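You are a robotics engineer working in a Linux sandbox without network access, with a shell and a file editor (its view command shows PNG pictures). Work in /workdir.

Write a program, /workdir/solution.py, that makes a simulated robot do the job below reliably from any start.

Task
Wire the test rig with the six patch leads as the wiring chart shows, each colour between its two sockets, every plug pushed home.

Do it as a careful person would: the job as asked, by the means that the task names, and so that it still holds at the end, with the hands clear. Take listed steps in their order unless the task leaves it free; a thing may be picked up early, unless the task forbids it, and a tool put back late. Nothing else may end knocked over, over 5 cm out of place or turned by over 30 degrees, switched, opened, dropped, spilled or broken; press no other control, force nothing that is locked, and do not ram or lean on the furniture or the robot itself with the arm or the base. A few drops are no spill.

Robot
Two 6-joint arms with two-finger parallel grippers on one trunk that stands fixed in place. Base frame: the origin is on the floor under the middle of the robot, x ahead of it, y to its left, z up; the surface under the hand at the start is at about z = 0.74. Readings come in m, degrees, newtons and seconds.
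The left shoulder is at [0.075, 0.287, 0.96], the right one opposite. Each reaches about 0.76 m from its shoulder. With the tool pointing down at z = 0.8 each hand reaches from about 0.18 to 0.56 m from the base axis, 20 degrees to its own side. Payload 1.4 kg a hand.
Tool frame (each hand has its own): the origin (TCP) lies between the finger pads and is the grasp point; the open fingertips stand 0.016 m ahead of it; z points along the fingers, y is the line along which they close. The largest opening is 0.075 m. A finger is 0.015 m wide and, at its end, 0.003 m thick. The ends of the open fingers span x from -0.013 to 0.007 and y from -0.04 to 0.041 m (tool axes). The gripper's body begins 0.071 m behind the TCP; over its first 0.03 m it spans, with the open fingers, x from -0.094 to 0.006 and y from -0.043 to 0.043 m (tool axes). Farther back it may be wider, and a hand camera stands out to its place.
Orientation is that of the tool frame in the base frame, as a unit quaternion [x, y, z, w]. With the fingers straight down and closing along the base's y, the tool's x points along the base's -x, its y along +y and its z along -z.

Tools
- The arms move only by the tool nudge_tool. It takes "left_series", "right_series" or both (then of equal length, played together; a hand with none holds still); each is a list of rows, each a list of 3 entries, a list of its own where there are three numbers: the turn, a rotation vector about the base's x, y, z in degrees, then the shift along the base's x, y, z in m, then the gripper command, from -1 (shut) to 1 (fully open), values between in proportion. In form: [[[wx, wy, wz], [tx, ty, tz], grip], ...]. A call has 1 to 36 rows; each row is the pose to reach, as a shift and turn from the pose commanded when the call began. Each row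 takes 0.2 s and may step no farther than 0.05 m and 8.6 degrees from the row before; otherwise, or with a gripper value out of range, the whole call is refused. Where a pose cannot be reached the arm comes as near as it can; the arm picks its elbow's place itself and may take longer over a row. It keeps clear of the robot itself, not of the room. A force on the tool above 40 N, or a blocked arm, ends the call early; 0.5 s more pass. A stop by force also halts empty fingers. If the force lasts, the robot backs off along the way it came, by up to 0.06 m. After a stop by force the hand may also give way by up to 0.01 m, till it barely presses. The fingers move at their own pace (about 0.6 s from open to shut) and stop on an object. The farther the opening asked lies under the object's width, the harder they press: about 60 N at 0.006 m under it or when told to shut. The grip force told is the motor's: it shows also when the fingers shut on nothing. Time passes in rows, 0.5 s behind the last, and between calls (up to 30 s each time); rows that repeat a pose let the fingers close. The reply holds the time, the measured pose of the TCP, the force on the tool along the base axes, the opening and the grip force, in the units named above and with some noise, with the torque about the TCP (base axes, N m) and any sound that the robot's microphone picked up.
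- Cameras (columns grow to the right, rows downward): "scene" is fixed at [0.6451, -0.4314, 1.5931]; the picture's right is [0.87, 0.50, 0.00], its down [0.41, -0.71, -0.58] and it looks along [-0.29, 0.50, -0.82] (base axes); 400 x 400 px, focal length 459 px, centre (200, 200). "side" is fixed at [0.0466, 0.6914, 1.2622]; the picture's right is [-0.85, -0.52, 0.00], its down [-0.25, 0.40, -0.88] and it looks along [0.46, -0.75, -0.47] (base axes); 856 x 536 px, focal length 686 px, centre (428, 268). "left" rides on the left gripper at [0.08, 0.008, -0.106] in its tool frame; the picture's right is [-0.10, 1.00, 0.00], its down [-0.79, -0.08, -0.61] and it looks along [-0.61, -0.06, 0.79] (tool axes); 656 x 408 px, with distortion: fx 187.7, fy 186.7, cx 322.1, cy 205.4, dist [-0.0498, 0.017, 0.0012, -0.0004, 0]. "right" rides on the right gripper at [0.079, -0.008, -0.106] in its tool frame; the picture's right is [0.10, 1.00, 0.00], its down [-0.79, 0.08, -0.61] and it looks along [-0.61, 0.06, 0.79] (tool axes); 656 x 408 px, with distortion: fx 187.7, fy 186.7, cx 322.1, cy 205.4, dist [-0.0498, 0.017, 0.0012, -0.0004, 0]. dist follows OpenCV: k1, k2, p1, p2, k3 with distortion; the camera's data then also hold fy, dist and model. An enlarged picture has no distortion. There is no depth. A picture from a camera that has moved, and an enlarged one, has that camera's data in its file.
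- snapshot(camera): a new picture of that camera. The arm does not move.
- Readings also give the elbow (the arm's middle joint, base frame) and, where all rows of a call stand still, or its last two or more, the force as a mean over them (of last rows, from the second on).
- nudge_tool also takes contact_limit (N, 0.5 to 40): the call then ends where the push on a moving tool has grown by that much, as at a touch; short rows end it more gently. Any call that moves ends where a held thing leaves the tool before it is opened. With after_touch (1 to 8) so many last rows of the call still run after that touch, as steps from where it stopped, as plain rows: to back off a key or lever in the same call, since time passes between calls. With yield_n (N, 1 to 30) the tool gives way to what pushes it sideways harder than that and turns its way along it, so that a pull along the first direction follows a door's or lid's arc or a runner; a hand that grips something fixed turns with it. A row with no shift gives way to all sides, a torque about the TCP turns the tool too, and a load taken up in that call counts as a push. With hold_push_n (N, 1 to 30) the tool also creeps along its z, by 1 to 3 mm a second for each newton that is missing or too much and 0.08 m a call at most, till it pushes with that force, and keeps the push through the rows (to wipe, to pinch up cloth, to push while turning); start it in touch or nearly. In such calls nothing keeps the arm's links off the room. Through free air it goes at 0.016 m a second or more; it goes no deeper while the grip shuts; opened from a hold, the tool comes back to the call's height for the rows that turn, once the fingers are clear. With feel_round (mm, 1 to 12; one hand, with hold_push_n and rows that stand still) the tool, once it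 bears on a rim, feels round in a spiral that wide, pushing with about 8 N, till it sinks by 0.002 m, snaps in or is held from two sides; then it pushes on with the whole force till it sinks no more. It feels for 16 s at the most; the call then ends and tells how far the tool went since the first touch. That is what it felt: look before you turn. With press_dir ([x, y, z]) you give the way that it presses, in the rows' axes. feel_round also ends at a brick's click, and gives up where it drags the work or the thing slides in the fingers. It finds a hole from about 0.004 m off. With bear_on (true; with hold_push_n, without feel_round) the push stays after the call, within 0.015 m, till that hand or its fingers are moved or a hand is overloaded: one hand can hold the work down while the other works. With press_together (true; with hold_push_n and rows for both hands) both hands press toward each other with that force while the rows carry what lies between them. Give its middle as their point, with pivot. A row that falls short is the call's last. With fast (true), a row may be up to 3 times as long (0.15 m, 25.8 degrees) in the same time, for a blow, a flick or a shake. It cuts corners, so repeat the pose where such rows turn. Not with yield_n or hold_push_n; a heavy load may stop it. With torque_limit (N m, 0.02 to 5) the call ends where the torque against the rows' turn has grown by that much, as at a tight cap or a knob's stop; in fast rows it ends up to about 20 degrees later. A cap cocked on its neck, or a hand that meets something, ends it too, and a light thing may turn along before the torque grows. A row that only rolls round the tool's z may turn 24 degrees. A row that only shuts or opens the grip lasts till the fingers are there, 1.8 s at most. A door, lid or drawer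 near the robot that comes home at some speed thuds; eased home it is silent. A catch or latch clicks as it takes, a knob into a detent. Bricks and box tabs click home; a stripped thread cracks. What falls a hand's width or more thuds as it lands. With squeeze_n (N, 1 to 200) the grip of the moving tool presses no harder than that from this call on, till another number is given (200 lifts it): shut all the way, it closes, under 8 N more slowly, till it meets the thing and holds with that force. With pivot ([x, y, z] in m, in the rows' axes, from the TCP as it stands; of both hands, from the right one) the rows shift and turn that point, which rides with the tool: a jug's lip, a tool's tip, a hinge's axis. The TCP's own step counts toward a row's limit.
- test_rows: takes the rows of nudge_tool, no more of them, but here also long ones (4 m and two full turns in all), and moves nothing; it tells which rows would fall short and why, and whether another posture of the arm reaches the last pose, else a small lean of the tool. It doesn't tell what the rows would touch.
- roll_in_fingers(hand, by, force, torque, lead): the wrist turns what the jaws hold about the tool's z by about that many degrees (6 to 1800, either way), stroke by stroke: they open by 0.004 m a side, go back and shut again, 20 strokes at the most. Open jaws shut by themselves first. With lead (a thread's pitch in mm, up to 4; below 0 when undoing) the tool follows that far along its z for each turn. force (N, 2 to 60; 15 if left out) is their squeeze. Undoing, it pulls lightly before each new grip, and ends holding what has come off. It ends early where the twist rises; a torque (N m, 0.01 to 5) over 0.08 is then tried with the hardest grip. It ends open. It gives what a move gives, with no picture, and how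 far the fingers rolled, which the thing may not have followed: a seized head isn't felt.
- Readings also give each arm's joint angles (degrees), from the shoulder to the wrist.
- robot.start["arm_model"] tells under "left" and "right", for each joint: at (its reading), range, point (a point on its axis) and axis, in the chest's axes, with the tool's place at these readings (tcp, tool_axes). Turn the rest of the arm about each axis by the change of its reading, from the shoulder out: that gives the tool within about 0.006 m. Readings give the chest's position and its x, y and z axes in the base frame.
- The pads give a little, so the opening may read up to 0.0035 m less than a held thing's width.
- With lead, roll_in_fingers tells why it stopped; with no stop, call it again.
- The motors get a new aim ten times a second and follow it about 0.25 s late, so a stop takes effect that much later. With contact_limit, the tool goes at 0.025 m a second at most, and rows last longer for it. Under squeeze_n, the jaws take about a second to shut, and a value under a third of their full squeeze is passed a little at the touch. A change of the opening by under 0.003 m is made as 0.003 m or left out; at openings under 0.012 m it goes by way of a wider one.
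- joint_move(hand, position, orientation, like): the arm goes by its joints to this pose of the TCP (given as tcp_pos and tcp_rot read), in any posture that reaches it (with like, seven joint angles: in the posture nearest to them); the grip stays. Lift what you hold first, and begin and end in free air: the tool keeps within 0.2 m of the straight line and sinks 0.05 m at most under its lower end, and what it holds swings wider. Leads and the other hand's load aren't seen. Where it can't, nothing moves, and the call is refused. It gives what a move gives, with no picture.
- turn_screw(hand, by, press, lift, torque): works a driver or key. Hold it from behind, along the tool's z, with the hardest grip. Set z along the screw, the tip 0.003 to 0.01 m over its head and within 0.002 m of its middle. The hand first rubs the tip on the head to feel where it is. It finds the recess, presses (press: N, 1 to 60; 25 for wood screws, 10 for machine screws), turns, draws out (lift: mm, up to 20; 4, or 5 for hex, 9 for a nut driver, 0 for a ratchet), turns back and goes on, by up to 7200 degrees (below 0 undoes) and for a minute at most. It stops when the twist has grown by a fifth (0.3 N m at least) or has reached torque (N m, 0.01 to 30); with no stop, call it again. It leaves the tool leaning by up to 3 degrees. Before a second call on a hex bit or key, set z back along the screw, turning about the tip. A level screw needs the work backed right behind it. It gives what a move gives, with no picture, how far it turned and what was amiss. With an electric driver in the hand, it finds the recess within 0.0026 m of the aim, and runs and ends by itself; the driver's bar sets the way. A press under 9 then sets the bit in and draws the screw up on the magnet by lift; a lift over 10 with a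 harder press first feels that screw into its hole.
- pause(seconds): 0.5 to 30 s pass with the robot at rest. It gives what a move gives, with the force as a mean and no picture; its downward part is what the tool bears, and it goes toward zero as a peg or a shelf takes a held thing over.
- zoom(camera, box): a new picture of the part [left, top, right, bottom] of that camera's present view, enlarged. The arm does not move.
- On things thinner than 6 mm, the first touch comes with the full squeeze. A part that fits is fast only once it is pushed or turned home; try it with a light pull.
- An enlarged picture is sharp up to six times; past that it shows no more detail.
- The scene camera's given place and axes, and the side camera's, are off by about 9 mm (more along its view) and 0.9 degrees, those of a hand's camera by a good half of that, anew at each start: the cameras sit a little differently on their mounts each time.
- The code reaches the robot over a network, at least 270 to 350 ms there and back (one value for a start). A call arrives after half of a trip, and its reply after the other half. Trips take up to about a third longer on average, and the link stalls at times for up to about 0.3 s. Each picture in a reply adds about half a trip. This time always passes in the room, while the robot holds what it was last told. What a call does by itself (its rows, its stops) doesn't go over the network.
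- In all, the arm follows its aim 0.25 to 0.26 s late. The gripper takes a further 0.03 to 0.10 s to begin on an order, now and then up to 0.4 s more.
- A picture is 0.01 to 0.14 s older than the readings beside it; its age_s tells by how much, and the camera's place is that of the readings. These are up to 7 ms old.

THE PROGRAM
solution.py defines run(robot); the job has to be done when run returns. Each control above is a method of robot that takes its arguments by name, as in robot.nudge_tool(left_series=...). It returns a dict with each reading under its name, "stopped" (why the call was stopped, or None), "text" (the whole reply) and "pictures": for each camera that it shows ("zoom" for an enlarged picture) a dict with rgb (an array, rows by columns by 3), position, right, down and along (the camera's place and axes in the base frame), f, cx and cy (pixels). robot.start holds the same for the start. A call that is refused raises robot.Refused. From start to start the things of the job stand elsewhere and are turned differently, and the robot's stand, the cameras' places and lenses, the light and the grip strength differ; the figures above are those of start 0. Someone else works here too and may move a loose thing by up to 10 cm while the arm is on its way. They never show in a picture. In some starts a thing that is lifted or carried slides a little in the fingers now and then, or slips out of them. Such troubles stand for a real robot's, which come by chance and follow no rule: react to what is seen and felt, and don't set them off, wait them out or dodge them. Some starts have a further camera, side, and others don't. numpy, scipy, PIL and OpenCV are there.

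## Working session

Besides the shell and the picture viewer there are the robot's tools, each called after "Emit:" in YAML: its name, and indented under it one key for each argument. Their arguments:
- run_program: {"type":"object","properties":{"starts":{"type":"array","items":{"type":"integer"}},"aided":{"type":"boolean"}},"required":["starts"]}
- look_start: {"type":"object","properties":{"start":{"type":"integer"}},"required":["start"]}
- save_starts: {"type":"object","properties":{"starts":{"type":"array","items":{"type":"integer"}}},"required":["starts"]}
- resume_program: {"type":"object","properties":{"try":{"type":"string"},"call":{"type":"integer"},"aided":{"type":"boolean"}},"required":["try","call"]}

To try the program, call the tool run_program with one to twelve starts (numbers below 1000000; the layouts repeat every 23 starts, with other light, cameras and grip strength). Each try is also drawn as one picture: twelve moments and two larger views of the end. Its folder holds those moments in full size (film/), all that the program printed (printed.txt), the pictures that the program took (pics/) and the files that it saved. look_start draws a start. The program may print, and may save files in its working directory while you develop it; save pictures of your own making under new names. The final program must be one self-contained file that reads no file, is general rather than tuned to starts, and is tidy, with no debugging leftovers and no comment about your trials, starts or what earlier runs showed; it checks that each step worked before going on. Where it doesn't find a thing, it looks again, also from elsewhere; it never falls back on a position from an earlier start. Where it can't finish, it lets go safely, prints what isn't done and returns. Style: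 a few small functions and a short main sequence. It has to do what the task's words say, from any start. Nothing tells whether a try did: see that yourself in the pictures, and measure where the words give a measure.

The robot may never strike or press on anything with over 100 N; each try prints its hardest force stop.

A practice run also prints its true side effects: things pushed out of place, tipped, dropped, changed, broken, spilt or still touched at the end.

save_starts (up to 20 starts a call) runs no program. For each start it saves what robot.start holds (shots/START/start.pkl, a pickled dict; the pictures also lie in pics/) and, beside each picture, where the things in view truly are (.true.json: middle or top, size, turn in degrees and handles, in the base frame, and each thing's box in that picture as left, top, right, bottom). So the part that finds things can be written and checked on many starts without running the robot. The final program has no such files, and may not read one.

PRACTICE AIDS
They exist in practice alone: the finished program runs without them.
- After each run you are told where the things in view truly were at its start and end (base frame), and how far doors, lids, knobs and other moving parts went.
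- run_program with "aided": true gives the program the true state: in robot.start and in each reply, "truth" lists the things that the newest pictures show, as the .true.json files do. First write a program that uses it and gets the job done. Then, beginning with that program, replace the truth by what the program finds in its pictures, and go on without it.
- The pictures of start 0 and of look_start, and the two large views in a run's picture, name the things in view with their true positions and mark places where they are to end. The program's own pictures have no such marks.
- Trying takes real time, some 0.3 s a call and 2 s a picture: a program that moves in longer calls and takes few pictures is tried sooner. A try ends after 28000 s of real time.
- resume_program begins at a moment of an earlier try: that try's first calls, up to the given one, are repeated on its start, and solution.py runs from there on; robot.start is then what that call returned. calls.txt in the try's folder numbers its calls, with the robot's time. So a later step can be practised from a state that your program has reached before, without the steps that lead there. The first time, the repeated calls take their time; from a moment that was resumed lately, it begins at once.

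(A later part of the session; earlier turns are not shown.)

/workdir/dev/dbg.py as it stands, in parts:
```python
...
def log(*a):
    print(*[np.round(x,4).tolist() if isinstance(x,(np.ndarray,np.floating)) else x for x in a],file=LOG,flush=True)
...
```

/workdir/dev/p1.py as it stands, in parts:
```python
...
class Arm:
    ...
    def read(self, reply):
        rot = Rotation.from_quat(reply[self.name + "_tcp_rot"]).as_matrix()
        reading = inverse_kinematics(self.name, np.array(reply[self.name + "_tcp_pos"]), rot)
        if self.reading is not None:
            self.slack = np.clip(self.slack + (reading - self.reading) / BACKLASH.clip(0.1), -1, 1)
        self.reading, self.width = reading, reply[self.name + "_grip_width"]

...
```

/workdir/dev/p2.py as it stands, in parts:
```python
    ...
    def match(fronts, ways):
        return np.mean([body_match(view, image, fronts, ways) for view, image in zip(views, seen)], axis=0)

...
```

```bash
cd /workdir && cat > dev/t55.py <<'EOF'
import re,sys,glob,numpy as np
rows=[]
for f in sorted(glob.glob('runs/0[34][0-9]_start*/log.txt')):
    L=open(f).read().split('\n')
    for i,l in enumerate(L):
        m=re.match(r'  push (\S+) 11 \[.*?\] \[(.*?)\] \[(.*?)\]',l)
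        if m:
            v=np.array(eval('['+m.group(2)+']'))
            nxt=L[i+1]
            isin=nxt.startswith('  in ')
            lat=np.array(eval(nxt.split(' ',4)[4])) if isin else None
            # following pushes
            seq=[];snap=None
            j=i+2
            while isin and j<len(L) and (L[j].startswith('  push') or L[j].startswith('NOTE')):
                if L[j].startswith('NOTE'):
                    if 'snap' in L[j] and snap is None: snap=len(seq)
                else:
                    m2=re.match(r'  push (\S+) (\S+) \[.*?\] \[(.*?)\]',L[j]); seq.append((int(m2.group(2)),np.array(eval('['+m2.group(3)+']'))))
                j+=1
            rows.append((f.split('/')[1],float(m.group(1)),v[2]-6,isin,lat,snap,seq))
miss=np.array([r[2] for r in rows if not r[3]]); 
ok=[r for r in rows if r[3] and r[5] is not None]
bad=[r for r in rows if r[3] and r[5] is None]
print(len(rows),'miss',len(miss),np.percentile(miss,[0,1,5,25,50,75,95,100]).round(1))
d=np.array([r[2] for r in ok]); print('ok',len(ok),np.percentile(d,[0,1,2,5,25,50,75,95,98,99,100]).round(1))
la=np.array([r[4] for r in ok]); print('lat',np.percentile(la[:,0],[0,1,5,50,95,99,100]).round(1),np.percentile(la[:,1],[0,1,5,50,95,99,100]).round(1))
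print('snap at',np.bincount([r[5] for r in ok]))
for r in ok:
    if r[2]>-6 or r[5]>1 or np.hypot(*r[4][:2])>4.5: print('OK',r[0],r[1],round(r[2],1),r[4].round(1),r[5],[(f,round(v[2],1)) for f,v in r[6][:4]])
for r in bad: print('BAD',r[0],r[1],round(r[2],1),r[4].round(1),[(f,v.round(0).tolist()) for f,v in r[6][:3]],len(r[6]))
for k in (0,1):
    z=np.array([r[6][k][1] for r in ok if len(r[6])>k]); print(k,np.percentile(z,[0,1,50,99,100],axis=0).round(1).T.tolist())
EOF
python3 dev/t55.py
```

```text
617 miss 117 [-4.  -3.9 -3.6 -1.1  0.2  1.9  3.7  4.6]
ok 461 [-15.  -13.9 -13.4 -12.6 -11.3 -10.2  -9.2  -7.6  -6.9  -6.7  -5.1]
lat [-5.9 -4.8 -4.  -1.6  0.8  1.7  3.8] [-3.9 -2.6 -1.8 -0.1  2.2  4.4  5.3]
snap at [414  21   1   7   0   5   3   4   1   0   1   0   0   1   0   1   0   2]
OK 032_start103 481.5 -6.7 [-1.   0.3 -6.7] 6 [(22, np.float64(7.3)), (27, np.float64(2.6)), (30, np.float64(2.4)), (30, np.float64(2.5))]
OK 032_start103 1302.2 -9.4 [-4.3  0.5 -9.4] 5 [(22, np.float64(3.5)), (27, np.float64(-1.8)), (30, np.float64(-1.5)), (30, np.float64(-3.1))]
OK 032_start113 612.0 -8.0 [ 0.6 -0.9 -8. ] 3 [(22, np.float64(5.4)), (27, np.float64(1.0)), (30, np.float64(0.8)), (30, np.float64(-0.7))]
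OK 032_start113 834.3 -6.9 [-5.4  0.3 -6.9] 5 [(22, np.float64(5.1)), (27, np.float64(0.4)), (30, np.float64(0.0)), (30, np.float64(-0.1))]
OK 032_start114 525.3 -6.6 [ 2.3 -1.4 -6.6] 3 [(22, np.float64(6.5)), (27, np.float64(2.2)), (30, np.float64(1.8)), (30, np.float64(-5.0))]
OK 032_start114 626.1 -11.2 [ -4.1   1.9 -11.2] 1 [(22, np.float64(0.3)), (27, np.float64(-4.7)), (30, np.float64(-9.8)), (2, np.float64(-4.3))]
OK 032_start127 660.6 -10.8 [ -4.2  -2.1 -10.8] 0 [(22, np.float64(-4.9)), (27, np.float64(-6.2)), (2, np.float64(-5.1))]
OK 032_start127 1198.2 -13.4 [ -2.8  -3.9 -13.4] 0 [(22, np.float64(-4.6)), (27, np.float64(-6.9)), (2, np.float64(-5.9))]
OK 032_start98 298.0 -10.6 [ -2.2   3.7 -10.6] 3 [(22, np.float64(1.3)), (27, np.float64(-3.4)), (30, np.float64(-8.2)), (30, np.float64(-10.3))]
OK 032_start98 753.1 -11.3 [ -3.2   5.3 -11.3] 0 [(22, np.float64(-4.2)), (27, np.float64(-6.2)), (2, np.float64(-2.6))]
OK 032_start98 844.3 -11.7 [ -4.6   4.3 -11.7] 0 [(22, np.float64(-3.0)), (27, np.float64(-8.2)), (2, np.float64(-1.6))]
OK 032_start98 899.0 -12.0 [ -3.8   3.8 -12. ] 0 [(22, np.float64(-2.2)), (27, np.float64(-8.0)), (2, np.float64(-1.1))]
OK 032_start98 954.7 -12.1 [ -4.6   4.5 -12.1] 0 [(22, np.float64(-2.9)), (27, np.float64(-5.5)), (2, np.float64(-1.7))]
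OK 032_start98 1053.4 -12.7 [ -3.3   3.2 -12.7] 0 [(22, np.float64(-3.4)), (27, np.float64(-5.9)), (2, np.float64(-3.3))]
OK 034_start2304 659.5 -9.1 [ 0.8  0.8 -9.1] 3 [(22, np.float64(1.9)), (27, np.float64(-2.9)), (30, np.float64(-3.5)), (30, np.float64(-7.3))]
OK 034_start2304 883.0 -11.8 [ -3.8   2.1 -11.8] 5 [(22, np.float64(-0.4)), (27, np.float64(-5.8)), (30, np.float64(-7.2)), (30, np.float64(-7.7))]
OK 034_start2306 220.1 -12.1 [ -4.6   2.8 -12.1] 1 [(22, np.float64(-0.9)), (27, np.float64(-6.0)), (30, np.float64(-8.8)), (2, np.float64(-4.4))]
OK 034_start2306 294.8 -13.3 [ -4.1   2.7 -13.3] 0 [(22, np.float64(-6.1)), (27, np.float64(-6.7)), (2, np.float64(-4.2))]
OK 034_start2306 388.0 -11.9 [ -5.4   2.8 -11.9] 5 [(22, np.float64(-2.1)), (27, np.float64(-4.6)), (30, np.float64(-8.7)), (30, np.float64(-7.5))]
OK 034_start2306 479.7 -9.4 [-2.2  2.2 -9.4] 10 [(22, np.float64(2.2)), (27, np.float64(0.7)), (30, np.float64(-4.2)), (30, np.float64(-4.3))]
OK 034_start2306 611.8 -12.6 [ -5.1   4.1 -12.6] 7 [(22, np.float64(-1.2)), (27, np.float64(-4.6)), (30, np.float64(-8.1)), (30, np.float64(-0.0))]
OK 034_start2306 735.8 -12.8 [ -5.6   5.  -12.8] 7 [(22, np.float64(-3.7)), (27, np.float64(-7.7)), (30, np.float64(-9.8)), (30, np.float64(-1.2))]
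OK 034_start2306 955.7 -8.7 [ 0.9  0.5 -8.7] 3 [(22, np.float64(6.6)), (27, np.float64(2.2)), (30, np.float64(2.8)), (30, np.float64(-2.0))]
OK 034_start2306 1145.3 -12.0 [ -4.4   1.9 -12. ] 0 [(22, np.float64(-4.0)), (27, np.float64(-6.0)), (2, np.float64(-3.7))]
OK 034_start2306 1215.9 -12.8 [ -4.6   1.7 -12.8] 0 [(22, np.float64(-4.7)), (27, np.float64(-6.9)), (2, np.float64(-4.4))]
OK 034_start2306 1419.2 -12.6 [ -4.5   1.8 -12.6] 6 [(22, np.float64(-1.7)), (27, np.float64(-4.2)), (30, np.float64(-8.8)), (30, np.float64(-7.1))]
OK 034_start2307 1177.1 -10.8 [ -1.8  -1.3 -10.8] 17 [(22, np.float64(1.1)), (27, np.float64(-2.3)), (30, np.float64(-4.2)), (30, np.float64(-4.2))]
OK 034_start2313 325.4 -7.2 [-0.7  1.1 -7.2] 2 [(22, np.float64(4.8)), (27, np.float64(0.4)), (30, np.float64(-1.8)), (30, np.float64(-1.7))]
OK 034_start2322 877.9 -9.6 [-0.2 -0.8 -9.6] 7 [(22, np.float64(0.0)), (27, np.float64(-1.6)), (30, np.float64(-5.8)), (30, np.float64(-5.7))]
OK 042_start6904 767.2 -7.4 [-3.4 -0.9 -7.4] 3 [(22, np.float64(6.0)), (27, np.float64(1.3)), (30, np.float64(1.2)), (30, np.float64(-7.5))]
OK 042_start6904 1046.4 -13.8 [ -4.5  -2.1 -13.8] 0 [(22, np.float64(-4.7)), (27, np.float64(-6.5)), (2, np.float64(-5.5))]
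OK 042_start6904 1325.0 -5.1 [-5.9  0.  -5.1] 13 [(22, np.float64(7.6)), (27, np.float64(2.1)), (30, np.float64(2.4)), (30, np.float64(2.0))]
OK 042_start6906 214.0 -12.3 [ -3.8   3.  -12.3] 1 [(22, np.float64(-0.8)), (27, np.float64(-6.8)), (30, np.float64(-8.4)), (2, np.float64(-4.6))]
OK 042_start6906 570.4 -11.6 [ -3.    3.6 -11.6] 0 [(22, np.float64(-4.6)), (27, np.float64(-4.7)), (2, np.float64(-3.5))]
OK 042_start6906 875.2 -11.9 [ -3.6   4.5 -11.9] 15 [(22, np.float64(-1.4)), (27, np.float64(-4.8)), (30, np.float64(-7.5)), (30, np.float64(1.3))]
OK 042_start6906 1087.3 -11.8 [ -3.5   3.8 -11.8] 7 [(22, np.float64(-1.1)), (27, np.float64(-5.1)), (30, np.float64(1.2)), (30, np.float64(0.9))]
OK 042_start6906 1217.9 -8.4 [-2.6  5.2 -8.4] 17 [(22, np.float64(3.1)), (27, np.float64(-2.5)), (30, np.float64(-2.8)), (30, np.float64(6.3))]
OK 042_start6908 994.2 -8.9 [-1.8  0.6 -8.9] 6 [(22, np.float64(2.9)), (27, np.float64(-1.1)), (30, np.float64(-3.5)), (30, np.float64(-3.5))]
OK 042_start6915 1303.5 -5.5 [-3.2 -0.5 -5.5] 5 [(22, np.float64(6.9)), (27, np.float64(5.0)), (30, np.float64(5.1)), (30, np.float64(4.7))]
OK 042_start6917 458.4 -9.8 [-2.2  0.  -9.8] 8 [(22, np.float64(1.8)), (27, np.float64(-3.8)), (30, np.float64(1.4)), (30, np.float64(1.2))]
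OK 042_start6918 398.9 -11.2 [ -3.6   1.6 -11.2] 3 [(22, np.float64(0.0)), (27, np.float64(-1.5)), (30, np.float64(-5.8)), (30, np.float64(-8.9))]
BAD 032_start103 392.5 -14.6 [ -2.2   0.6 -14.6] [(22, [2.0, 1.0, -1.0]), (2, [1.0, 1.0, -3.0])] 2
BAD 032_start106 852.1 -10.0 [  2.  -1. -10.] [(22, [2.0, -1.0, 3.0]), (27, [4.0, -1.0, -1.0]), (30, [3.0, 0.0, -1.0])] 20
BAD 032_start112 458.9 -14.4 [ -1.8   1.7 -14.4] [(22, [1.0, 2.0, -1.0]), (2, [1.0, 0.0, -1.0])] 2
BAD 032_start114 694.4 -15.4 [  8.4   0.8 -15.4] [(22, [1.0, -1.0, -2.0]), (27, [1.0, -2.0, -3.0]), (30, [1.0, -0.0, -7.0])] 20
BAD 032_start114 1644.0 -10.7 [  2.4   0.7 -10.7] [(22, [3.0, 1.0, 3.0]), (2, [1.0, -0.0, 2.0])] 2
BAD 032_start116 663.1 -13.7 [ -2.4  -0.9 -13.7] [(22, [1.0, 1.0, 1.0]), (2, [1.0, 1.0, -2.0])] 2
BAD 032_start122 854.6 -8.4 [ 2.3 -1.4 -8.4] [(22, [1.0, -2.0, 6.0]), (27, [3.0, -1.0, 1.0]), (30, [3.0, -0.0, 1.0])] 20
BAD 032_start122 1159.5 -23.9 [  9.5  -1.7 -23.9] [(22, [1.0, -1.0, -10.0]), (27, [-0.0, -2.0, -10.0]), (30, [-1.0, -1.0, -11.0])] 20
BAD 032_start122 1610.8 -13.4 [  0.6  -1.7 -13.4] [(22, [1.0, -2.0, -0.0]), (2, [1.0, -1.0, -1.0])] 2
BAD 032_start122 1964.0 -9.8 [ 2.2 -1.  -9.8] [(22, [2.0, -0.0, 4.0]), (27, [4.0, -1.0, 0.0]), (30, [4.0, -0.0, 0.0])] 21
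BAD 032_start127 496.3 -11.8 [  0.    1.1 -11.8] [(22, [3.0, 0.0, 1.0]), (2, [1.0, -0.0, -0.0])] 2
BAD 032_start98 223.0 -15.2 [ -1.2   2.7 -15.2] [(22, [1.0, 3.0, -3.0]), (2, [2.0, -0.0, -1.0])] 2
BAD 033_start113 1246.5 -9.0 [-1.4  1.  -9. ] [(22, [2.0, 1.0, 2.0]), (27, [4.0, 1.0, -3.0]), (30, [4.0, 2.0, -3.0])] 19
BAD 034_start2302 319.5 -14.9 [ -0.5  -2.  -14.9] [(22, [1.0, -3.0, -2.0]), (2, [2.0, 0.0, -2.0])] 2
BAD 034_start2304 731.3 -11.8 [ -2.7   1.3 -11.8] [(22, [0.0, -1.0, -2.0]), (27, [1.0, -2.0, -7.0]), (30, [-0.0, -1.0, -8.0])] 25
BAD 034_start2306 1057.0 -11.3 [ -0.7   0.2 -11.3] [(22, [2.0, 1.0, 3.0]), (2, [1.0, 0.0, -1.0])] 2
BAD 034_start2307 671.2 -13.2 [  6.9  -0.9 -13.2] [(22, [1.0, -0.0, 1.0]), (27, [2.0, -1.0, -1.0]), (30, [3.0, 0.0, -4.0])] 20
BAD 034_start2307 762.6 -30.9 [ 20.5  -0.1 -30.9] [(22, [-3.0, -1.0, -16.0]), (27, [-1.0, -1.0, -17.0]), (30, [-1.0, -1.0, -17.0])] 20
BAD 034_start2307 854.5 -29.9 [ 19.5  -2.4 -29.9] [(22, [-3.0, -1.0, -14.0]), (27, [-1.0, -1.0, -15.0]), (30, [-2.0, 1.0, -15.0])] 20
BAD 034_start2307 947.0 -46.9 [ 43.2  -0.7 -46.9] [(22, [-5.0, -1.0, -42.0]), (27, [-6.0, -2.0, -42.0]), (30, [-4.0, -0.0, -44.0])] 20
BAD 034_start2307 1743.1 -14.9 [ -0.9  -2.2 -14.9] [(22, [2.0, -1.0, -2.0]), (2, [0.0, 1.0, -3.0])] 2
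BAD 034_start2307 1815.8 -14.6 [  0.5  -1.2 -14.6] [(22, [1.0, 1.0, -0.0]), (2, [0.0, 1.0, -2.0])] 2
BAD 034_start2313 1008.3 -14.7 [ -1.5   1.4 -14.7] [(22, [1.0, 2.0, -2.0]), (2, [1.0, 0.0, -2.0])] 2
BAD 034_start2317 808.5 -14.5 [ -0.8   0.3 -14.5] [(22, [2.0, 1.0, -2.0]), (2, [1.0, 1.0, -2.0])] 2
BAD 034_start2321 717.8 -15.9 [  6.7  -1.3 -15.9] [(22, [2.0, -2.0, -3.0]), (27, [1.0, -3.0, -3.0]), (30, [3.0, -3.0, -7.0])] 20
BAD 034_start2321 804.1 -41.8 [ 38.7  -0.5 -41.8] [(22, [2.0, 0.0, -45.0]), (27, [1.0, 0.0, -45.0]), (30, [2.0, 3.0, -46.0])] 20
BAD 034_start2321 895.5 -40.9 [ 41.4   0.5 -40.9] [(22, [-3.0, -3.0, -35.0]), (27, [-3.0, -3.0, -36.0]), (30, [-3.0, -2.0, -37.0])] 20
BAD 034_start2321 986.1 -40.7 [ 41.1   0.4 -40.7] [(22, [15.0, -2.0, -37.0]), (27, [15.0, -3.0, -37.0]), (30, [16.0, -2.0, -38.0])] 20
BAD 042_start6910 216.5 -12.4 [  0.4   0.1 -12.4] [(22, [2.0, -1.0, 2.0]), (2, [1.0, 0.0, -0.0])] 2
BAD 042_start6910 319.4 -12.7 [  0.4  -0.3 -12.7] [(22, [2.0, -0.0, 3.0]), (2, [-0.0, 0.0, -0.0])] 2
BAD 042_start6910 1330.1 -4.2 [-3.4 -0.6 -4.2] [(22, [2.0, -1.0, 11.0]), (27, [4.0, -1.0, 7.0]), (30, [4.0, 1.0, 7.0])] 20
BAD 042_start6910 1419.8 -27.6 [ 19.3  -2.5 -27.6] [(22, [-0.0, -1.0, -12.0]), (27, [-1.0, -1.0, -11.0]), (30, [1.0, -0.0, -13.0])] 20
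BAD 042_start6910 1507.1 -27.1 [ 19.1  -2.  -27.1] [(22, [-3.0, 0.0, -10.0]), (27, [-1.0, -0.0, -11.0]), (30, [1.0, -0.0, -15.0])] 20
BAD 042_start6910 1596.1 -27.3 [ 19.1  -2.6 -27.3] [(22, [-0.0, 0.0, -12.0]), (27, [-0.0, -1.0, -11.0]), (30, [1.0, 1.0, -14.0])] 20
BAD 042_start6915 522.2 -15.3 [ -2.7  -0.7 -15.3] [(22, [2.0, -1.0, -3.0]), (2, [1.0, -0.0, -4.0])] 2
BAD 042_start6917 627.9 -4.3 [-4.6  1.4 -4.3] [(22, [1.0, 1.0, 7.0]), (27, [1.0, 1.0, 5.0]), (30, [-2.0, 1.0, 10.0])] 20
BAD 042_start6917 801.6 -4.8 [-3.7  0.5 -4.8] [(22, [0.0, 0.0, 9.0]), (27, [1.0, 1.0, 4.0]), (30, [-1.0, -1.0, 9.0])] 20
BAD 042_start6918 1465.2 -10.2 [ -1.3   1.  -10.2] [(22, [1.0, 0.0, 1.0]), (27, [3.0, -1.0, -3.0]), (30, [4.0, 1.0, -5.0])] 24
BAD 042_start6922 465.9 -15.2 [ -0.5  -0.5 -15.2] [(22, [1.0, -0.0, -2.0]), (2, [1.0, -0.0, -2.0])] 2
0 [[-0.9, -0.7, 1.2, 2.9, 3.5], [-2.8, -2.5, -0.1, 3.5, 3.9], [-6.1, -4.7, -1.0, 6.2, 7.6]]
1 [[-2.0, -0.9, 2.5, 4.7, 5.0], [-3.8, -2.9, -0.2, 4.7, 5.0], [-10.4, -7.8, -3.5, 1.6, 5.0]]
```

```bash
cd /workdir && cat > dev/t56.py <<'EOF'
import re,glob,numpy as np
E=[];
for f in sorted(glob.glob('runs/0[34][0-9]_start*/log.txt')):
    L=open(f).read().split('\n')
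    for i,l in enumerate(L):
        m=re.match(r'  regrip (\S+) \[(.*?)\] \[(.*?)\]',l)
        if m:
            h=[x for x in L[i+1:i+8] if x.startswith('  held')]
            e=float(m.group(2)); E.append(e)
            if e>0.0035: print(f.split('/')[1],m.group(1),e,m.group(3),h[0][:70] if h else '')
print(len(E),np.percentile(E,[50,90,95,99,100]))
EOF
python3 dev/t56.py; cat dev/picts.py; python3 dev/picts.py runs/042_start6910 1270 1430
```

```text
032_start106 969.4 0.0037 -1.4498, -0.0, 3.7169   held [-0.4729, 0.1639, -1.1575] slant 20.0 19.9 -0.1535 0.875
032_start113 205.3 0.0047 4.5705, -0.0, -1.214   held [-0.9322, -1.1521, -2.501] slant 20.0 20.0 0.3971 1.0
032_start114 984.2 0.0046 6.1359, -0.0, 2.5216   held [-0.146, -0.8716, -0.7502] slant 25.0 25.2 0.3382 0.5625
032_start114 1624.6 0.0047 -2.8991, 0.0, 3.8196   held [-1.5493, 0.0616, -4.0914] slant 20.0 19.9 0.1705 1.0
032_start116 1229.0 0.0038 1.6302, -0.0, 3.2547   held [1.3665, 0.6334, 2.7155] slant 20.0 20.5 0.613 1.0
032_start122 285.3 0.0149 13.8577, 0.0, -2.2099   held [0.1053, -0.2019, 0.199] slant 25.0 24.9 0.6917 1.0
032_start122 820.8 0.0038 3.285, 0.0, 1.9716   held [2.4664, 0.3006, 5.6611] slant 20.0 20.4 0.1781 0.4375
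034_start2313 861.3 0.0036 -2.7413, 0.0, 1.6297   held [-0.1995, 0.2131, -0.2398] slant 20.0 19.9 0.1312 0.75
034_start2319 694.5 0.0051 -1.5536, 0.0, 4.0193   held [-0.8753, 0.3821, -2.294] slant 20.0 20.0 0.036 0.9375
042_start6904 1020.9 0.0037 3.0755, -0.0, -2.2058   held [0.8255, 1.3591, 1.3176] slant 20.0 20.4 0.197 1.0
042_start6909 838.6 0.0037 -1.7471, -0.0, 3.4162   held [-0.4699, 0.5494, -0.5843] slant 20.0 19.7 -0.1187 0.5
042_start6910 1288.8 0.0067 6.0717, 0.0, -0.6824   held [3.1013, -0.3597, 6.6636] slant 20.0 20.7 0.6333 1.0
042_start6922 565.3 0.0046 -4.1209, 0.0, 1.2469   held [-2.094, 1.0264, -5.3786] slant 20.0 19.8 -0.0149 1.0
441 [0.0011  0.002   0.0028  0.00466 0.0149 ]
import sys,glob,json,numpy as np
d=sys.argv[1]; calls=[l.split() for l in open(d+'/calls.txt') if l[0].isdigit()]; z=[c for c in calls if c[3]=='zoom']
ps=sorted(glob.glob(d+'/pics/*_zoom.png'),key=lambda p:int(p.split('/')[-1].split('_')[0]))
assert len(z)==len(ps),(len(z),len(ps))
lo,hi=float(sys.argv[2]),float(sys.argv[3])
sel=[(c,p) for c,p in zip(z,ps) if lo<=float(c[1])<=hi]
if len(sys.argv)>4: print(' '.join(f"{p.split('/')[-1].split('_')[0]}:c{c[0]}@{float(c[1]):.0f}" for c,p in sel))
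else: print(' '.join(p for c,p in sel))
runs/042_start6910/pics/714_zoom.png runs/042_start6910/pics/715_zoom.png runs/042_start6910/pics/719_zoom.png runs/042_start6910/pics/730_zoom.png runs/042_start6910/pics/732_zoom.png runs/042_start6910/pics/772_zoom.png runs/042_start6910/pics/774_zoom.png runs/042_start6910/pics/779_zoom.png runs/042_start6910/pics/781_zoom.png
```

```bash
cd /workdir && cat dev/mont.py; python3 dev/mont.py v/a.png 3 1.0 $(python3 dev/picts.py runs/042_start6910 1270 1430); python3 -c "
from PIL import Image; print(Image.open('/workdir/v/a.png').size)"
```

```text
import sys,cv2,numpy as np
out=sys.argv[1]; cols=int(sys.argv[2]); sc=float(sys.argv[3]); fs=sys.argv[4:]
ims=[cv2.imread(f) for f in fs]
ims=[cv2.resize(i,None,fx=sc,fy=sc,interpolation=cv2.INTER_AREA if sc<1 else cv2.INTER_CUBIC) for i in ims]
h=max(i.shape[0] for i in ims); w=max(i.shape[1] for i in ims)
rows=-(-len(ims)//cols); M=np.zeros((rows*h,cols*w,3),np.uint8)
for k,(i,f) in enumerate(zip(ims,fs)):
    i=i.copy(); cv2.putText(i,f.split('/')[-1][:-4],(4,14),0,0.45,(0,255,255),1)
    M[k//cols*h:k//cols*h+i.shape[0],k%cols*w:k%cols*w+i.shape[1]]=i
cv2.imwrite(out,M)
(1968, 1236)
```

View /workdir/v/a.png

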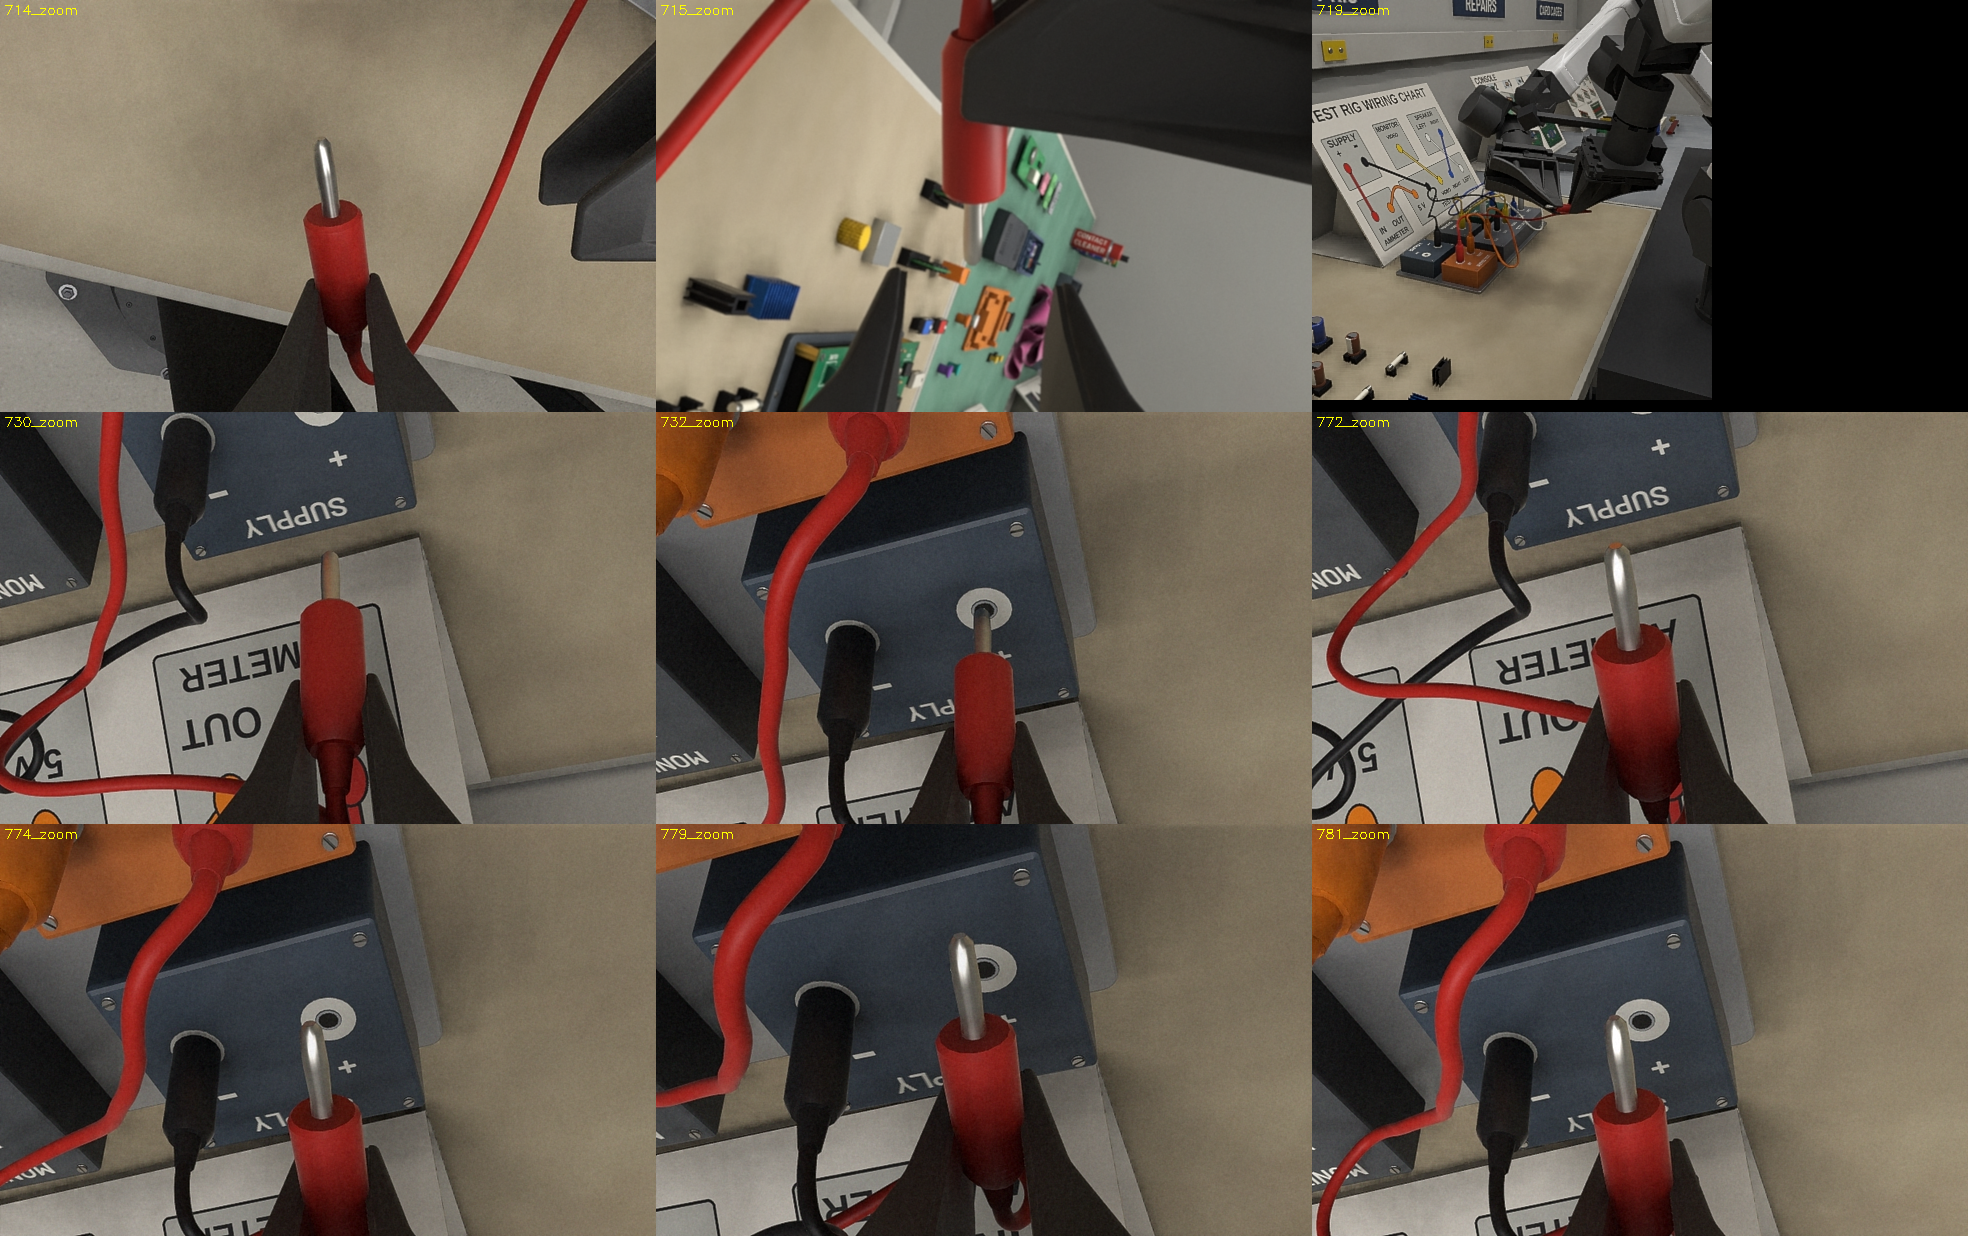

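```bash
cd /workdir && cat > dev/t57.py <<'EOF'
import re,glob,numpy as np
R=[]
for f in sorted(glob.glob('runs/0[34][0-9]_start*/log.txt')):
    L=open(f).read().split('\n')
    for i,l in enumerate(L):
        m=re.match(r'  regrip (\S+) \[(.*?)\] \[(.*?)\]',l)
        if m:
            j=i+1; seg=[]
            while j<len(L) and not L[j].startswith(('STATE','SETBACK','== ')): seg.append(L[j]); j+=1
            h=[x for x in seg if x.startswith('  held')]
            if not h: continue
            col=[x for x in L[:i] if re.match(r'== \d',x)][-1].split()[2]
            v=np.array(eval(re.search(r'\[.*?\]',h[0]).group(0))); sl=float(h[0].split('slant')[1].split()[0]); w=np.array([np.sin(np.radians(sl)),0,np.cos(np.radians(sl))])
            end=float(h[0].split()[-1])
            R.append((f.split('/')[1],m.group(1),col,v@w,v@np.cross([0,1,0],w),end,sum(x.startswith('  down') for x in seg),sum(x.startswith('  push') for x in seg),any('snap' in x for x in seg),L[j][:40] if j<len(L) else ''))
a=np.array([r[3] for r in R]);c=np.array([r[4] for r in R])
print(len(R),np.percentile(a,[0,1,5,50,95,99,100]).round(1),np.percentile(c,[0,1,5,50,95,99,100]).round(1))
for r in sorted(R,key=lambda r:r[3]):
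    if abs(r[3])>3 or abs(r[4])>2 or not r[8]: print(r[0],r[1],r[2],round(r[3],1),round(r[4],1),r[5:])
EOF
python3 dev/t57.py
```

```text
441 [-9.6 -2.8 -1.7  0.5  3.9  7.3 14.8] [-0.6 -0.4 -0.2  0.   0.3  0.4  0.6]
034_start2306 716.1 white -9.6 -0.0 (0.25, 1, 11, True, 'STATE 368 speaker left')
042_start6922 565.3 white -5.8 -0.1 (1.0, 1, 4, True, 'STATE 299 left')
032_start110 815.9 white -4.6 -0.0 (0.375, 3, 6, True, 'STATE 416 speaker left')
032_start114 1624.6 orange -4.4 -0.1 (1.0, 1, 3, True, 'STATE 846 ammeter out')
042_start6906 630.7 white -2.6 -0.1 (0.375, 12, 12, False, 'SETBACK 769.0 the pin did not find the s')
034_start2321 679.5 white 0.5 0.1 (0.6875, 1, 21, False, '== again 773.9 speaker left')
042_start6918 1444.7 red 1.1 0.2 (0.9375, 1, 25, False, '== again 1527.7 supply +')
042_start6915 590.1 white 3.0 0.3 (0.9375, 1, 4, True, 'STATE 294 left')
032_start116 1229.0 red 3.0 0.4 (1.0, 1, 4, True, 'STATE 637 supply +')
034_start2304 362.8 black 3.0 0.2 (1.0, 1, 4, True, 'STATE 183 0 V')
042_start6922 730.6 blue 3.1 0.1 (1.0, 1, 4, True, 'STATE 390 right')
042_start6904 1433.5 blue 3.1 -0.2 (1.0, 1, 4, True, 'STATE 722 right')
034_start2302 554.1 white 3.1 0.3 (0.6875, 1, 4, True, 'STATE 273 left')
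032_start116 560.6 blue 3.1 0.2 (1.0, 1, 4, True, 'STATE 290 right')
032_start120 856.2 white 3.2 0.3 (0.4375, 1, 4, True, 'STATE 436 speaker left')
042_start6912 319.6 yellow 3.2 0.2 (1.0, 1, 4, True, 'STATE 160 monitor video')
042_start6906 1912.9 red 3.3 0.1 (0.625, 1, 4, True, 'STATE 942 supply +')
042_start6918 915.8 blue 3.3 0.1 (1.0, 1, 5, True, 'STATE 485 speaker right')
034_start2309 289.2 yellow 3.4 -0.3 (1.0, 4, 7, True, 'STATE 148 monitor video')
042_start6922 1001.8 orange 3.4 0.1 (0.75, 1, 4, True, 'STATE 534 ammeter out')
042_start6906 837.0 white 3.5 0.1 (0.625, 1, 29, True, '== again 1056.2 speaker left')
034_start2319 771.9 blue 3.5 0.2 (1.0, 1, 4, True, 'STATE 392 right')
032_start116 811.5 white 3.5 0.1 (0.375, 1, 5, True, 'STATE 422 speaker left')
032_start112 872.8 orange 3.5 0.1 (1.0, 1, 4, True, 'STATE 459 5 V')
032_start98 536.1 blue 3.9 0.3 (1.0, 3, 6, True, 'STATE 290 right')
042_start6910 1709.2 red 3.9 0.3 (1.0, 1, 4, True, 'STATE 869 supply +')
042_start6904 863.6 black 3.9 0.2 (0.875, 1, 4, True, 'STATE 427 supply -')
032_start127 819.7 white 4.0 0.1 (0.375, 1, 4, True, 'STATE 411 speaker left')
032_start115 1009.6 orange 4.1 0.3 (0.5, 1, 4, True, 'STATE 513 ammeter out')
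032_start112 953.5 orange 4.3 0.1 (0.5, 3, 6, True, 'STATE 505 ammeter out')
032_start120 984.1 orange 4.3 0.2 (1.0, 1, 4, True, 'STATE 504 5 V')
034_start2319 856.5 blue 4.5 -0.0 (1.0, 1, 4, True, 'STATE 432 speaker right')
042_start6912 1190.1 red 4.5 0.0 (1.0, 2, 5, True, 'STATE 626 supply +')
042_start6915 483.8 yellow 4.7 0.3 (1.0, 1, 3, True, 'STATE 247 monitor video')
042_start6920 1380.2 red 4.8 0.2 (1.0, 1, 4, True, 'STATE 728 supply +')
032_start106 1053.5 orange 5.0 0.2 (1.0, 1, 4, True, 'STATE 530 5 V')
034_start2302 723.8 blue 5.0 0.4 (1.0, 1, 4, True, 'STATE 369 right')
042_start6917 1654.5 orange 5.3 0.3 (1.0, 2, 5, True, 'STATE 858 5 V')
042_start6906 1600.4 orange 5.3 0.2 (1.0, 1, 4, True, 'STATE 778 5 V')
032_start122 820.8 white 6.2 0.4 (0.4375, 1, 21, False, 'SETBACK 914.7 the plug does not snap hom')
042_start6920 1071.7 orange 6.3 0.2 (1.0, 1, 4, True, 'STATE 574 5 V')
034_start2306 845.3 blue 7.2 0.0 (1.0, 2, 5, True, 'STATE 421 right')
042_start6910 1288.8 red 7.3 0.6 (1.0, 4, 24, False, '== again 1388.9 supply +')
032_start106 831.9 white 8.2 0.1 (0.375, 1, 21, False, 'SETBACK 903.9 the plug does not snap hom')
042_start6912 669.2 white 8.2 0.2 (0.375, 1, 5, True, 'STATE 344 speaker left')
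034_start2307 1071.2 white 11.6 0.1 (0.25, 1, 4, True, 'STATE 508 speaker left')
034_start2307 648.5 white 14.8 0.1 (0.375, 1, 21, False, '== again 731.5 speaker left')
```

```bash
cd /workdir && grep -n "stopped in" runs/042_start6906/log.txt | cut -c1-170 | head -5; grep -c "stopped in" runs/042_start69*/log.txt; grep -n "stopped in" runs/042_start6906/log.txt | grep -o "at [0-9]* N" | sort | uniq -c;  grep -n "stopped in" runs/042_start6917/log.txt | grep -o "at [0-9]* N" | sort | uniq -c; n=$(grep -n "stopped in" runs/042_start6917/log.txt | head -1 | cut -d: -f1); sed -n $((n-22)),$((n+14))p runs/042_start6917/log.txt | cut -c1-170
```

```text
205:NOTE 885.0 stopped in row 8 (left hand): the arm was blocked; the commanded pose is now the measured one ['stopped in row 8 (left hand): the arm was blocked; the comm
208:NOTE 896.8 stopped in row 11 (left hand): the arm was blocked; the commanded pose is now the measured one ['stopped in row 11 (left hand): the arm was blocked; the co
211:NOTE 909.2 stopped in row 13 (left hand): the arm was blocked; the commanded pose is now the measured one ['stopped in row 13 (left hand): the arm was blocked; the co
213:NOTE 917.8 stopped in row 25 (left hand): the arm was blocked; the commanded pose is now the measured one ['stopped in row 25 (left hand): the arm was blocked; the co
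215:NOTE 925.2 stopped in row 19 (left hand): the arm was blocked; the commanded pose is now the measured one ['stopped in row 19 (left hand): the arm was blocked; the co
runs/042_start6904/log.txt:2
runs/042_start6906/log.txt:34
runs/042_start6908/log.txt:1
runs/042_start6909/log.txt:0
runs/042_start6910/log.txt:1
runs/042_start6912/log.txt:0
runs/042_start6914/log.txt:2
runs/042_start6915/log.txt:0
runs/042_start6917/log.txt:40
runs/042_start6918/log.txt:0
runs/042_start6920/log.txt:0
runs/042_start6922/log.txt:2
      2 at 40 N
  rim 0.98 0.8
== 298.7 yellow monitor video right 0.3431 35 210 [0.5673, -0.0088, 0.7756]
  option 0.774 [0.4135, -0.0755] [-0.77, -0.64] right 0.1604
  located [0.3966, -0.0819, 0.763] [-0.9725, 0.2329, 0.0065] up 0.0174 0.4382 0.8125
  option 0.7952 [0.4085, -0.07] [-0.64, -0.77] right 0.0259
  located [0.3863, -0.0943, 0.7457] [-0.8785, -0.4778, 0.0005] up 0.0001 0.5343 0.5
  option 0.732 [0.401, -0.092] [-0.94, -0.34] right 0.025
  located [0.3857, -0.0945, 0.7458] [-0.893, -0.4141, -0.1764] up 0.0002 1.0 1.0
  shut 340.7 right 84.8422 [0.0023] [-0.1556, 0.7908, -1.0629] 0.0106
  meeting 0.1211 [0.503, -0.0645, 0.8216] [0.34, -0.08, 0.9] [0.545, 0.3147, -0.7771] 1
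  held [-0.9843, -0.6277, -0.3707] slant 84.6 84.7 0.5636 0.5
  vise 355.5 [0.0006] [-0.0015, 0.0, 0.0103] 0.0104
  regrip 363.9 [0.001] [-0.7239, -0.0, 0.4853] 0.0106
  held [0.1012, -0.5273, 0.1931] slant 35.0 34.9 0.1844 0.9375
  ring [-0.5431, -0.6357, 0.0] 0.8621
  own ring 0.8669999837875366
  down 0 [0.0, 0.0, 0.0] [5.8569, -0.208, 0.0] -3.7275
  push 384.1 11 [0.0, 0.0] [-1.1338, -0.0702, -4.5047] [1.0, 0.0, 8.8] 0.0106
  in 0 [-1.2015, -0.3573, -10.5047]
  push 386.7 22 [0.0, 0.0] [-0.0122, 0.4722, 1.1984] [-2.8, -1.1, 21.6] 0.0106
NOTE 388.7 None ['heard: snap']
  push 388.7 27 [0.0, 0.0] [0.9349, 0.5071, -5.006] [-1.6, -1.8, 25.5] 0.0106
NOTE 391.0 stopped in row 5 (right hand): the arm was blocked; the commanded pose is now the measured one ['stopped in row 5 (right hand): the arm was blocked; the comman
  push 393.0 30 [0.0, 0.0] [1.0774, -0.2379, 0.5674] [-1.1, -1.0, 0.4] 0.0106
  push 394.8 2 [0.0, 0.0] [0.6021, 0.1713, -0.3854] [-1.3, -0.1, 0.9] 0.0106
  rim 0.5 2.4
  rim 0.6 2.2
  rim 0.4 0.6
  rim 0.76 2.2
  push 420.8 -6 [0.0, 0.0] [2.1286, 0.4908, -5.456] [7.9, 4.1, -7.8] 0.0112
  push 422.6 -9 [0.0, 0.0] [2.6723, 1.1291, -6.26] [-1.4, -0.7, -9.2] 0.0112
  push 424.4 -12 [0.0, 0.0] [3.7222, 0.8106, -5.2049] [0.5, -0.1, -10.5] 0.0112
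NOTE 426.2 None ['heard: pop']
  push 426.2 -15 [0.0, 0.0] [-73.0919, -13.8481, 118.3309] [-0.1, 0.0, -1.4] 0.0112
== again 427.8 monitor video
  draw out [-0.0688, -0.1085, 0.1412]
  held [-1.7556, -0.5337, -2.2729] slant 35.0 34.8 0.1631 1.0
```

```bash
cd /workdir && cat > dev/t58.py <<'EOF'
import re,glob,numpy as np
A=[];B=[]
for f in sorted(glob.glob('runs/0[34][0-9]_start*/log.txt')):
    L=open(f).read().split('\n'); again=False
    for i,l in enumerate(L):
        if l.startswith('== again'): again=True
        if l.startswith(('STATE','SETBACK')): again=False
        if l.startswith('  held'):
            v=np.array(eval(re.search(r'\[.*?\]',l).group(0))); sl=float(l.split('slant')[1].split()[0]); w=np.array([np.sin(np.radians(sl)),0,np.cos(np.radians(sl))]); end=float(l.split()[-1])
            col=[x for x in L[:i] if re.match(r'== \d',x)][-1].split()[2]
            if L[i-1].startswith('  meeting'):
                if np.linalg.norm(v)>4.5 and end<0.5: B.append((f.split('/')[1],col,v.round(1).tolist(),end,L[i+1][:60]))
            elif again: A.append((round(v@w,1),end,col,f.split('/')[1][-4:]))
print(len(A),[(float(a),e,c,f) for a,e,c,f in sorted(A) if abs(a)>3])
for b in B: print(b)
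EOF
python3 dev/t58.py; sed -n 172,200p runs/042_start6906/log.txt | cut -c1-130; grep -n "SETBACK\|^== " runs/042_start6917/log.txt | cut -c1-80 | head -20
```

```text
  own ring 0.5906999707221985
  down 8 [0.5, -0.866, 0.0] [0.7019, -0.1844, 0.0] 2.9125
  push 748.1 11 [0.0, 0.0] [-6.0417, 3.5153, 9.5261] [3.6, -2.4, 13.1] 0.0108
  down 9 [-0.75, 1.299, 0.0] [-0.6205, 1.3822, 0.0] 2.8967
  push 755.0 11 [0.0, 0.0] [-5.6198, 3.5869, 9.1757] [0.7, -0.7, 13.0] 0.0108
  down 10 [1.433, -1.4821, 0.0] [1.3218, -2.7376, 0.0] 3.083
  push 762.1 11 [0.0, 0.0] [-5.7336, 2.9256, 9.237] [2.6, -1.2, 13.8] 0.0108
  down 11 [1.2321, 1.866, 0.0] [1.874, 3.208, 0.0] 2.9199
  push 769.0 11 [0.0, 0.0] [-5.9971, 3.7092, 9.3049] [2.9, -1.6, 12.9] 0.0108
SETBACK 769.0 the pin did not find the socket
  lay down left 0.4154 [0.3653, 0.0031, 0.7459] [0.0, 1.0, -0.0]
== 782.7 white speaker left left 0.3282 35 160 [0.5663, -0.0045, 0.776]
  option 0.7795 [0.4208, -0.0029] [0.64, 0.77] left 0.0
  option 0.7016 [0.4628, -0.0764] [0.17, -0.98] left 1.075
  located [0.4306, 0.0067, 0.7472] [0.7055, 0.7086, -0.0141] up 0.0013 0.7919 0.625
  shut 810.3 left 89.1938 [0.0004] [-0.3918, -0.3446, -0.1047] 0.0108
  meeting 0.1005 [0.5058, -0.0569, 0.822] [0.37, -0.04, 0.87] [0.6425, -0.5391, -0.5446] -1
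  held [-1.069, -0.6821, 1.6419] slant 89.3 88.5 0.1623 0.4375
  vise 826.6 [0.0019] [-0.0015, -0.0, 0.0139] 0.0108
  regrip 837.0 [0.0014] [0.88, 0.0, 0.5603] 0.0112
  held [2.0727, -1.0928, 2.7793] slant 35.0 35.1 -0.0154 0.625
  ring [0.1532, 0.1, 0.0] 0.8763
  own ring 0.4375
  rake 864.2 [26.0, 28.0, 28.0, 28.0, 28.0, 28.0, 28.0, 28.0, 28.0] [0.4875, 0.6213, 2.0969] [-8.0, 5.8, -1.3]
  held [1.8513, -0.1253, 2.5616] slant 35.1 35.1 -0.15 0.5625
  ring [-0.1012, 0.679, 0.0] 0.8788
  own ring 0.44440001249313354
  down 0 [0.0, 0.0, 0.0] [1.7842, -0.2786, 0.0] -2.862
  push 875.2 11 [0.0, 0.0] [-2.21, 4.5255, -5.8693] [5.1, -2.5, 8.7] 0.011
20:== 126.0 yellow video right 0.0572 20 210 [0.503, -0.0645, 0.7756]
43:== 226.5 yellow monitor video right 0.301 35 210 [0.5673, -0.0088, 0.7756]
47:SETBACK 235.8 the black lead lies in the way
48:== again 255.1 video anew
69:== 298.7 yellow monitor video right 0.3431 35 210 [0.5673, -0.0088, 0.7756]
102:== again 427.8 monitor video
139:== again 544.7 monitor video
204:== again 771.3 monitor video
252:SETBACK 944.3 the plug does not snap home
254:== 957.1 yellow monitor video right 0.3385 35 190 [0.5673, -0.0088, 0.7756]
274:== 1037.9 black 0 V left 0.1538 25 150 [0.5032, -0.0255, 0.7756]
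299:== 1130.4 black supply - left 0.1425 25 160 [0.5677, 0.0772, 0.7756]
320:== 1207.4 white left right 0.0352 20 200 [0.5026, -0.1425, 0.7756]
350:== 1336.3 white speaker left right 0.124 25 200 [0.5669, -0.0948, 0.7756]
354:SETBACK 1360.5 the fingers missed the plug
355:== 1365.4 white speaker left right 0.1936 25 200 [0.5669, -0.0948, 0.7756]
375:== 1442.5 blue right right 0.0636 20 190 [0.5028, -0.1035, 0.7756]
398:== 1527.7 blue speaker right right 0.0903 20 200 [0.5666, -0.1388, 0.7756]
418:== 1601.5 orange 5 V left 0.0591 20 150 [0.5034, 0.0135, 0.7756]
447:== 1715.0 orange ammeter out left 0.0549 20 160 [0.5037, 0.0775, 0.7756]Traceback (most recent call last):
  File "/workdir/dev/t58.py", line 10, in <module>
    col=[x for x in L[:i] if re.match(r'== \d',x)][-1].split()[2]
        ~~~~~~~~~~~~~~~~~~~~~~~~~~~~~~~~~~~~~~~~~~^^^^
IndexError: list index out of range
```

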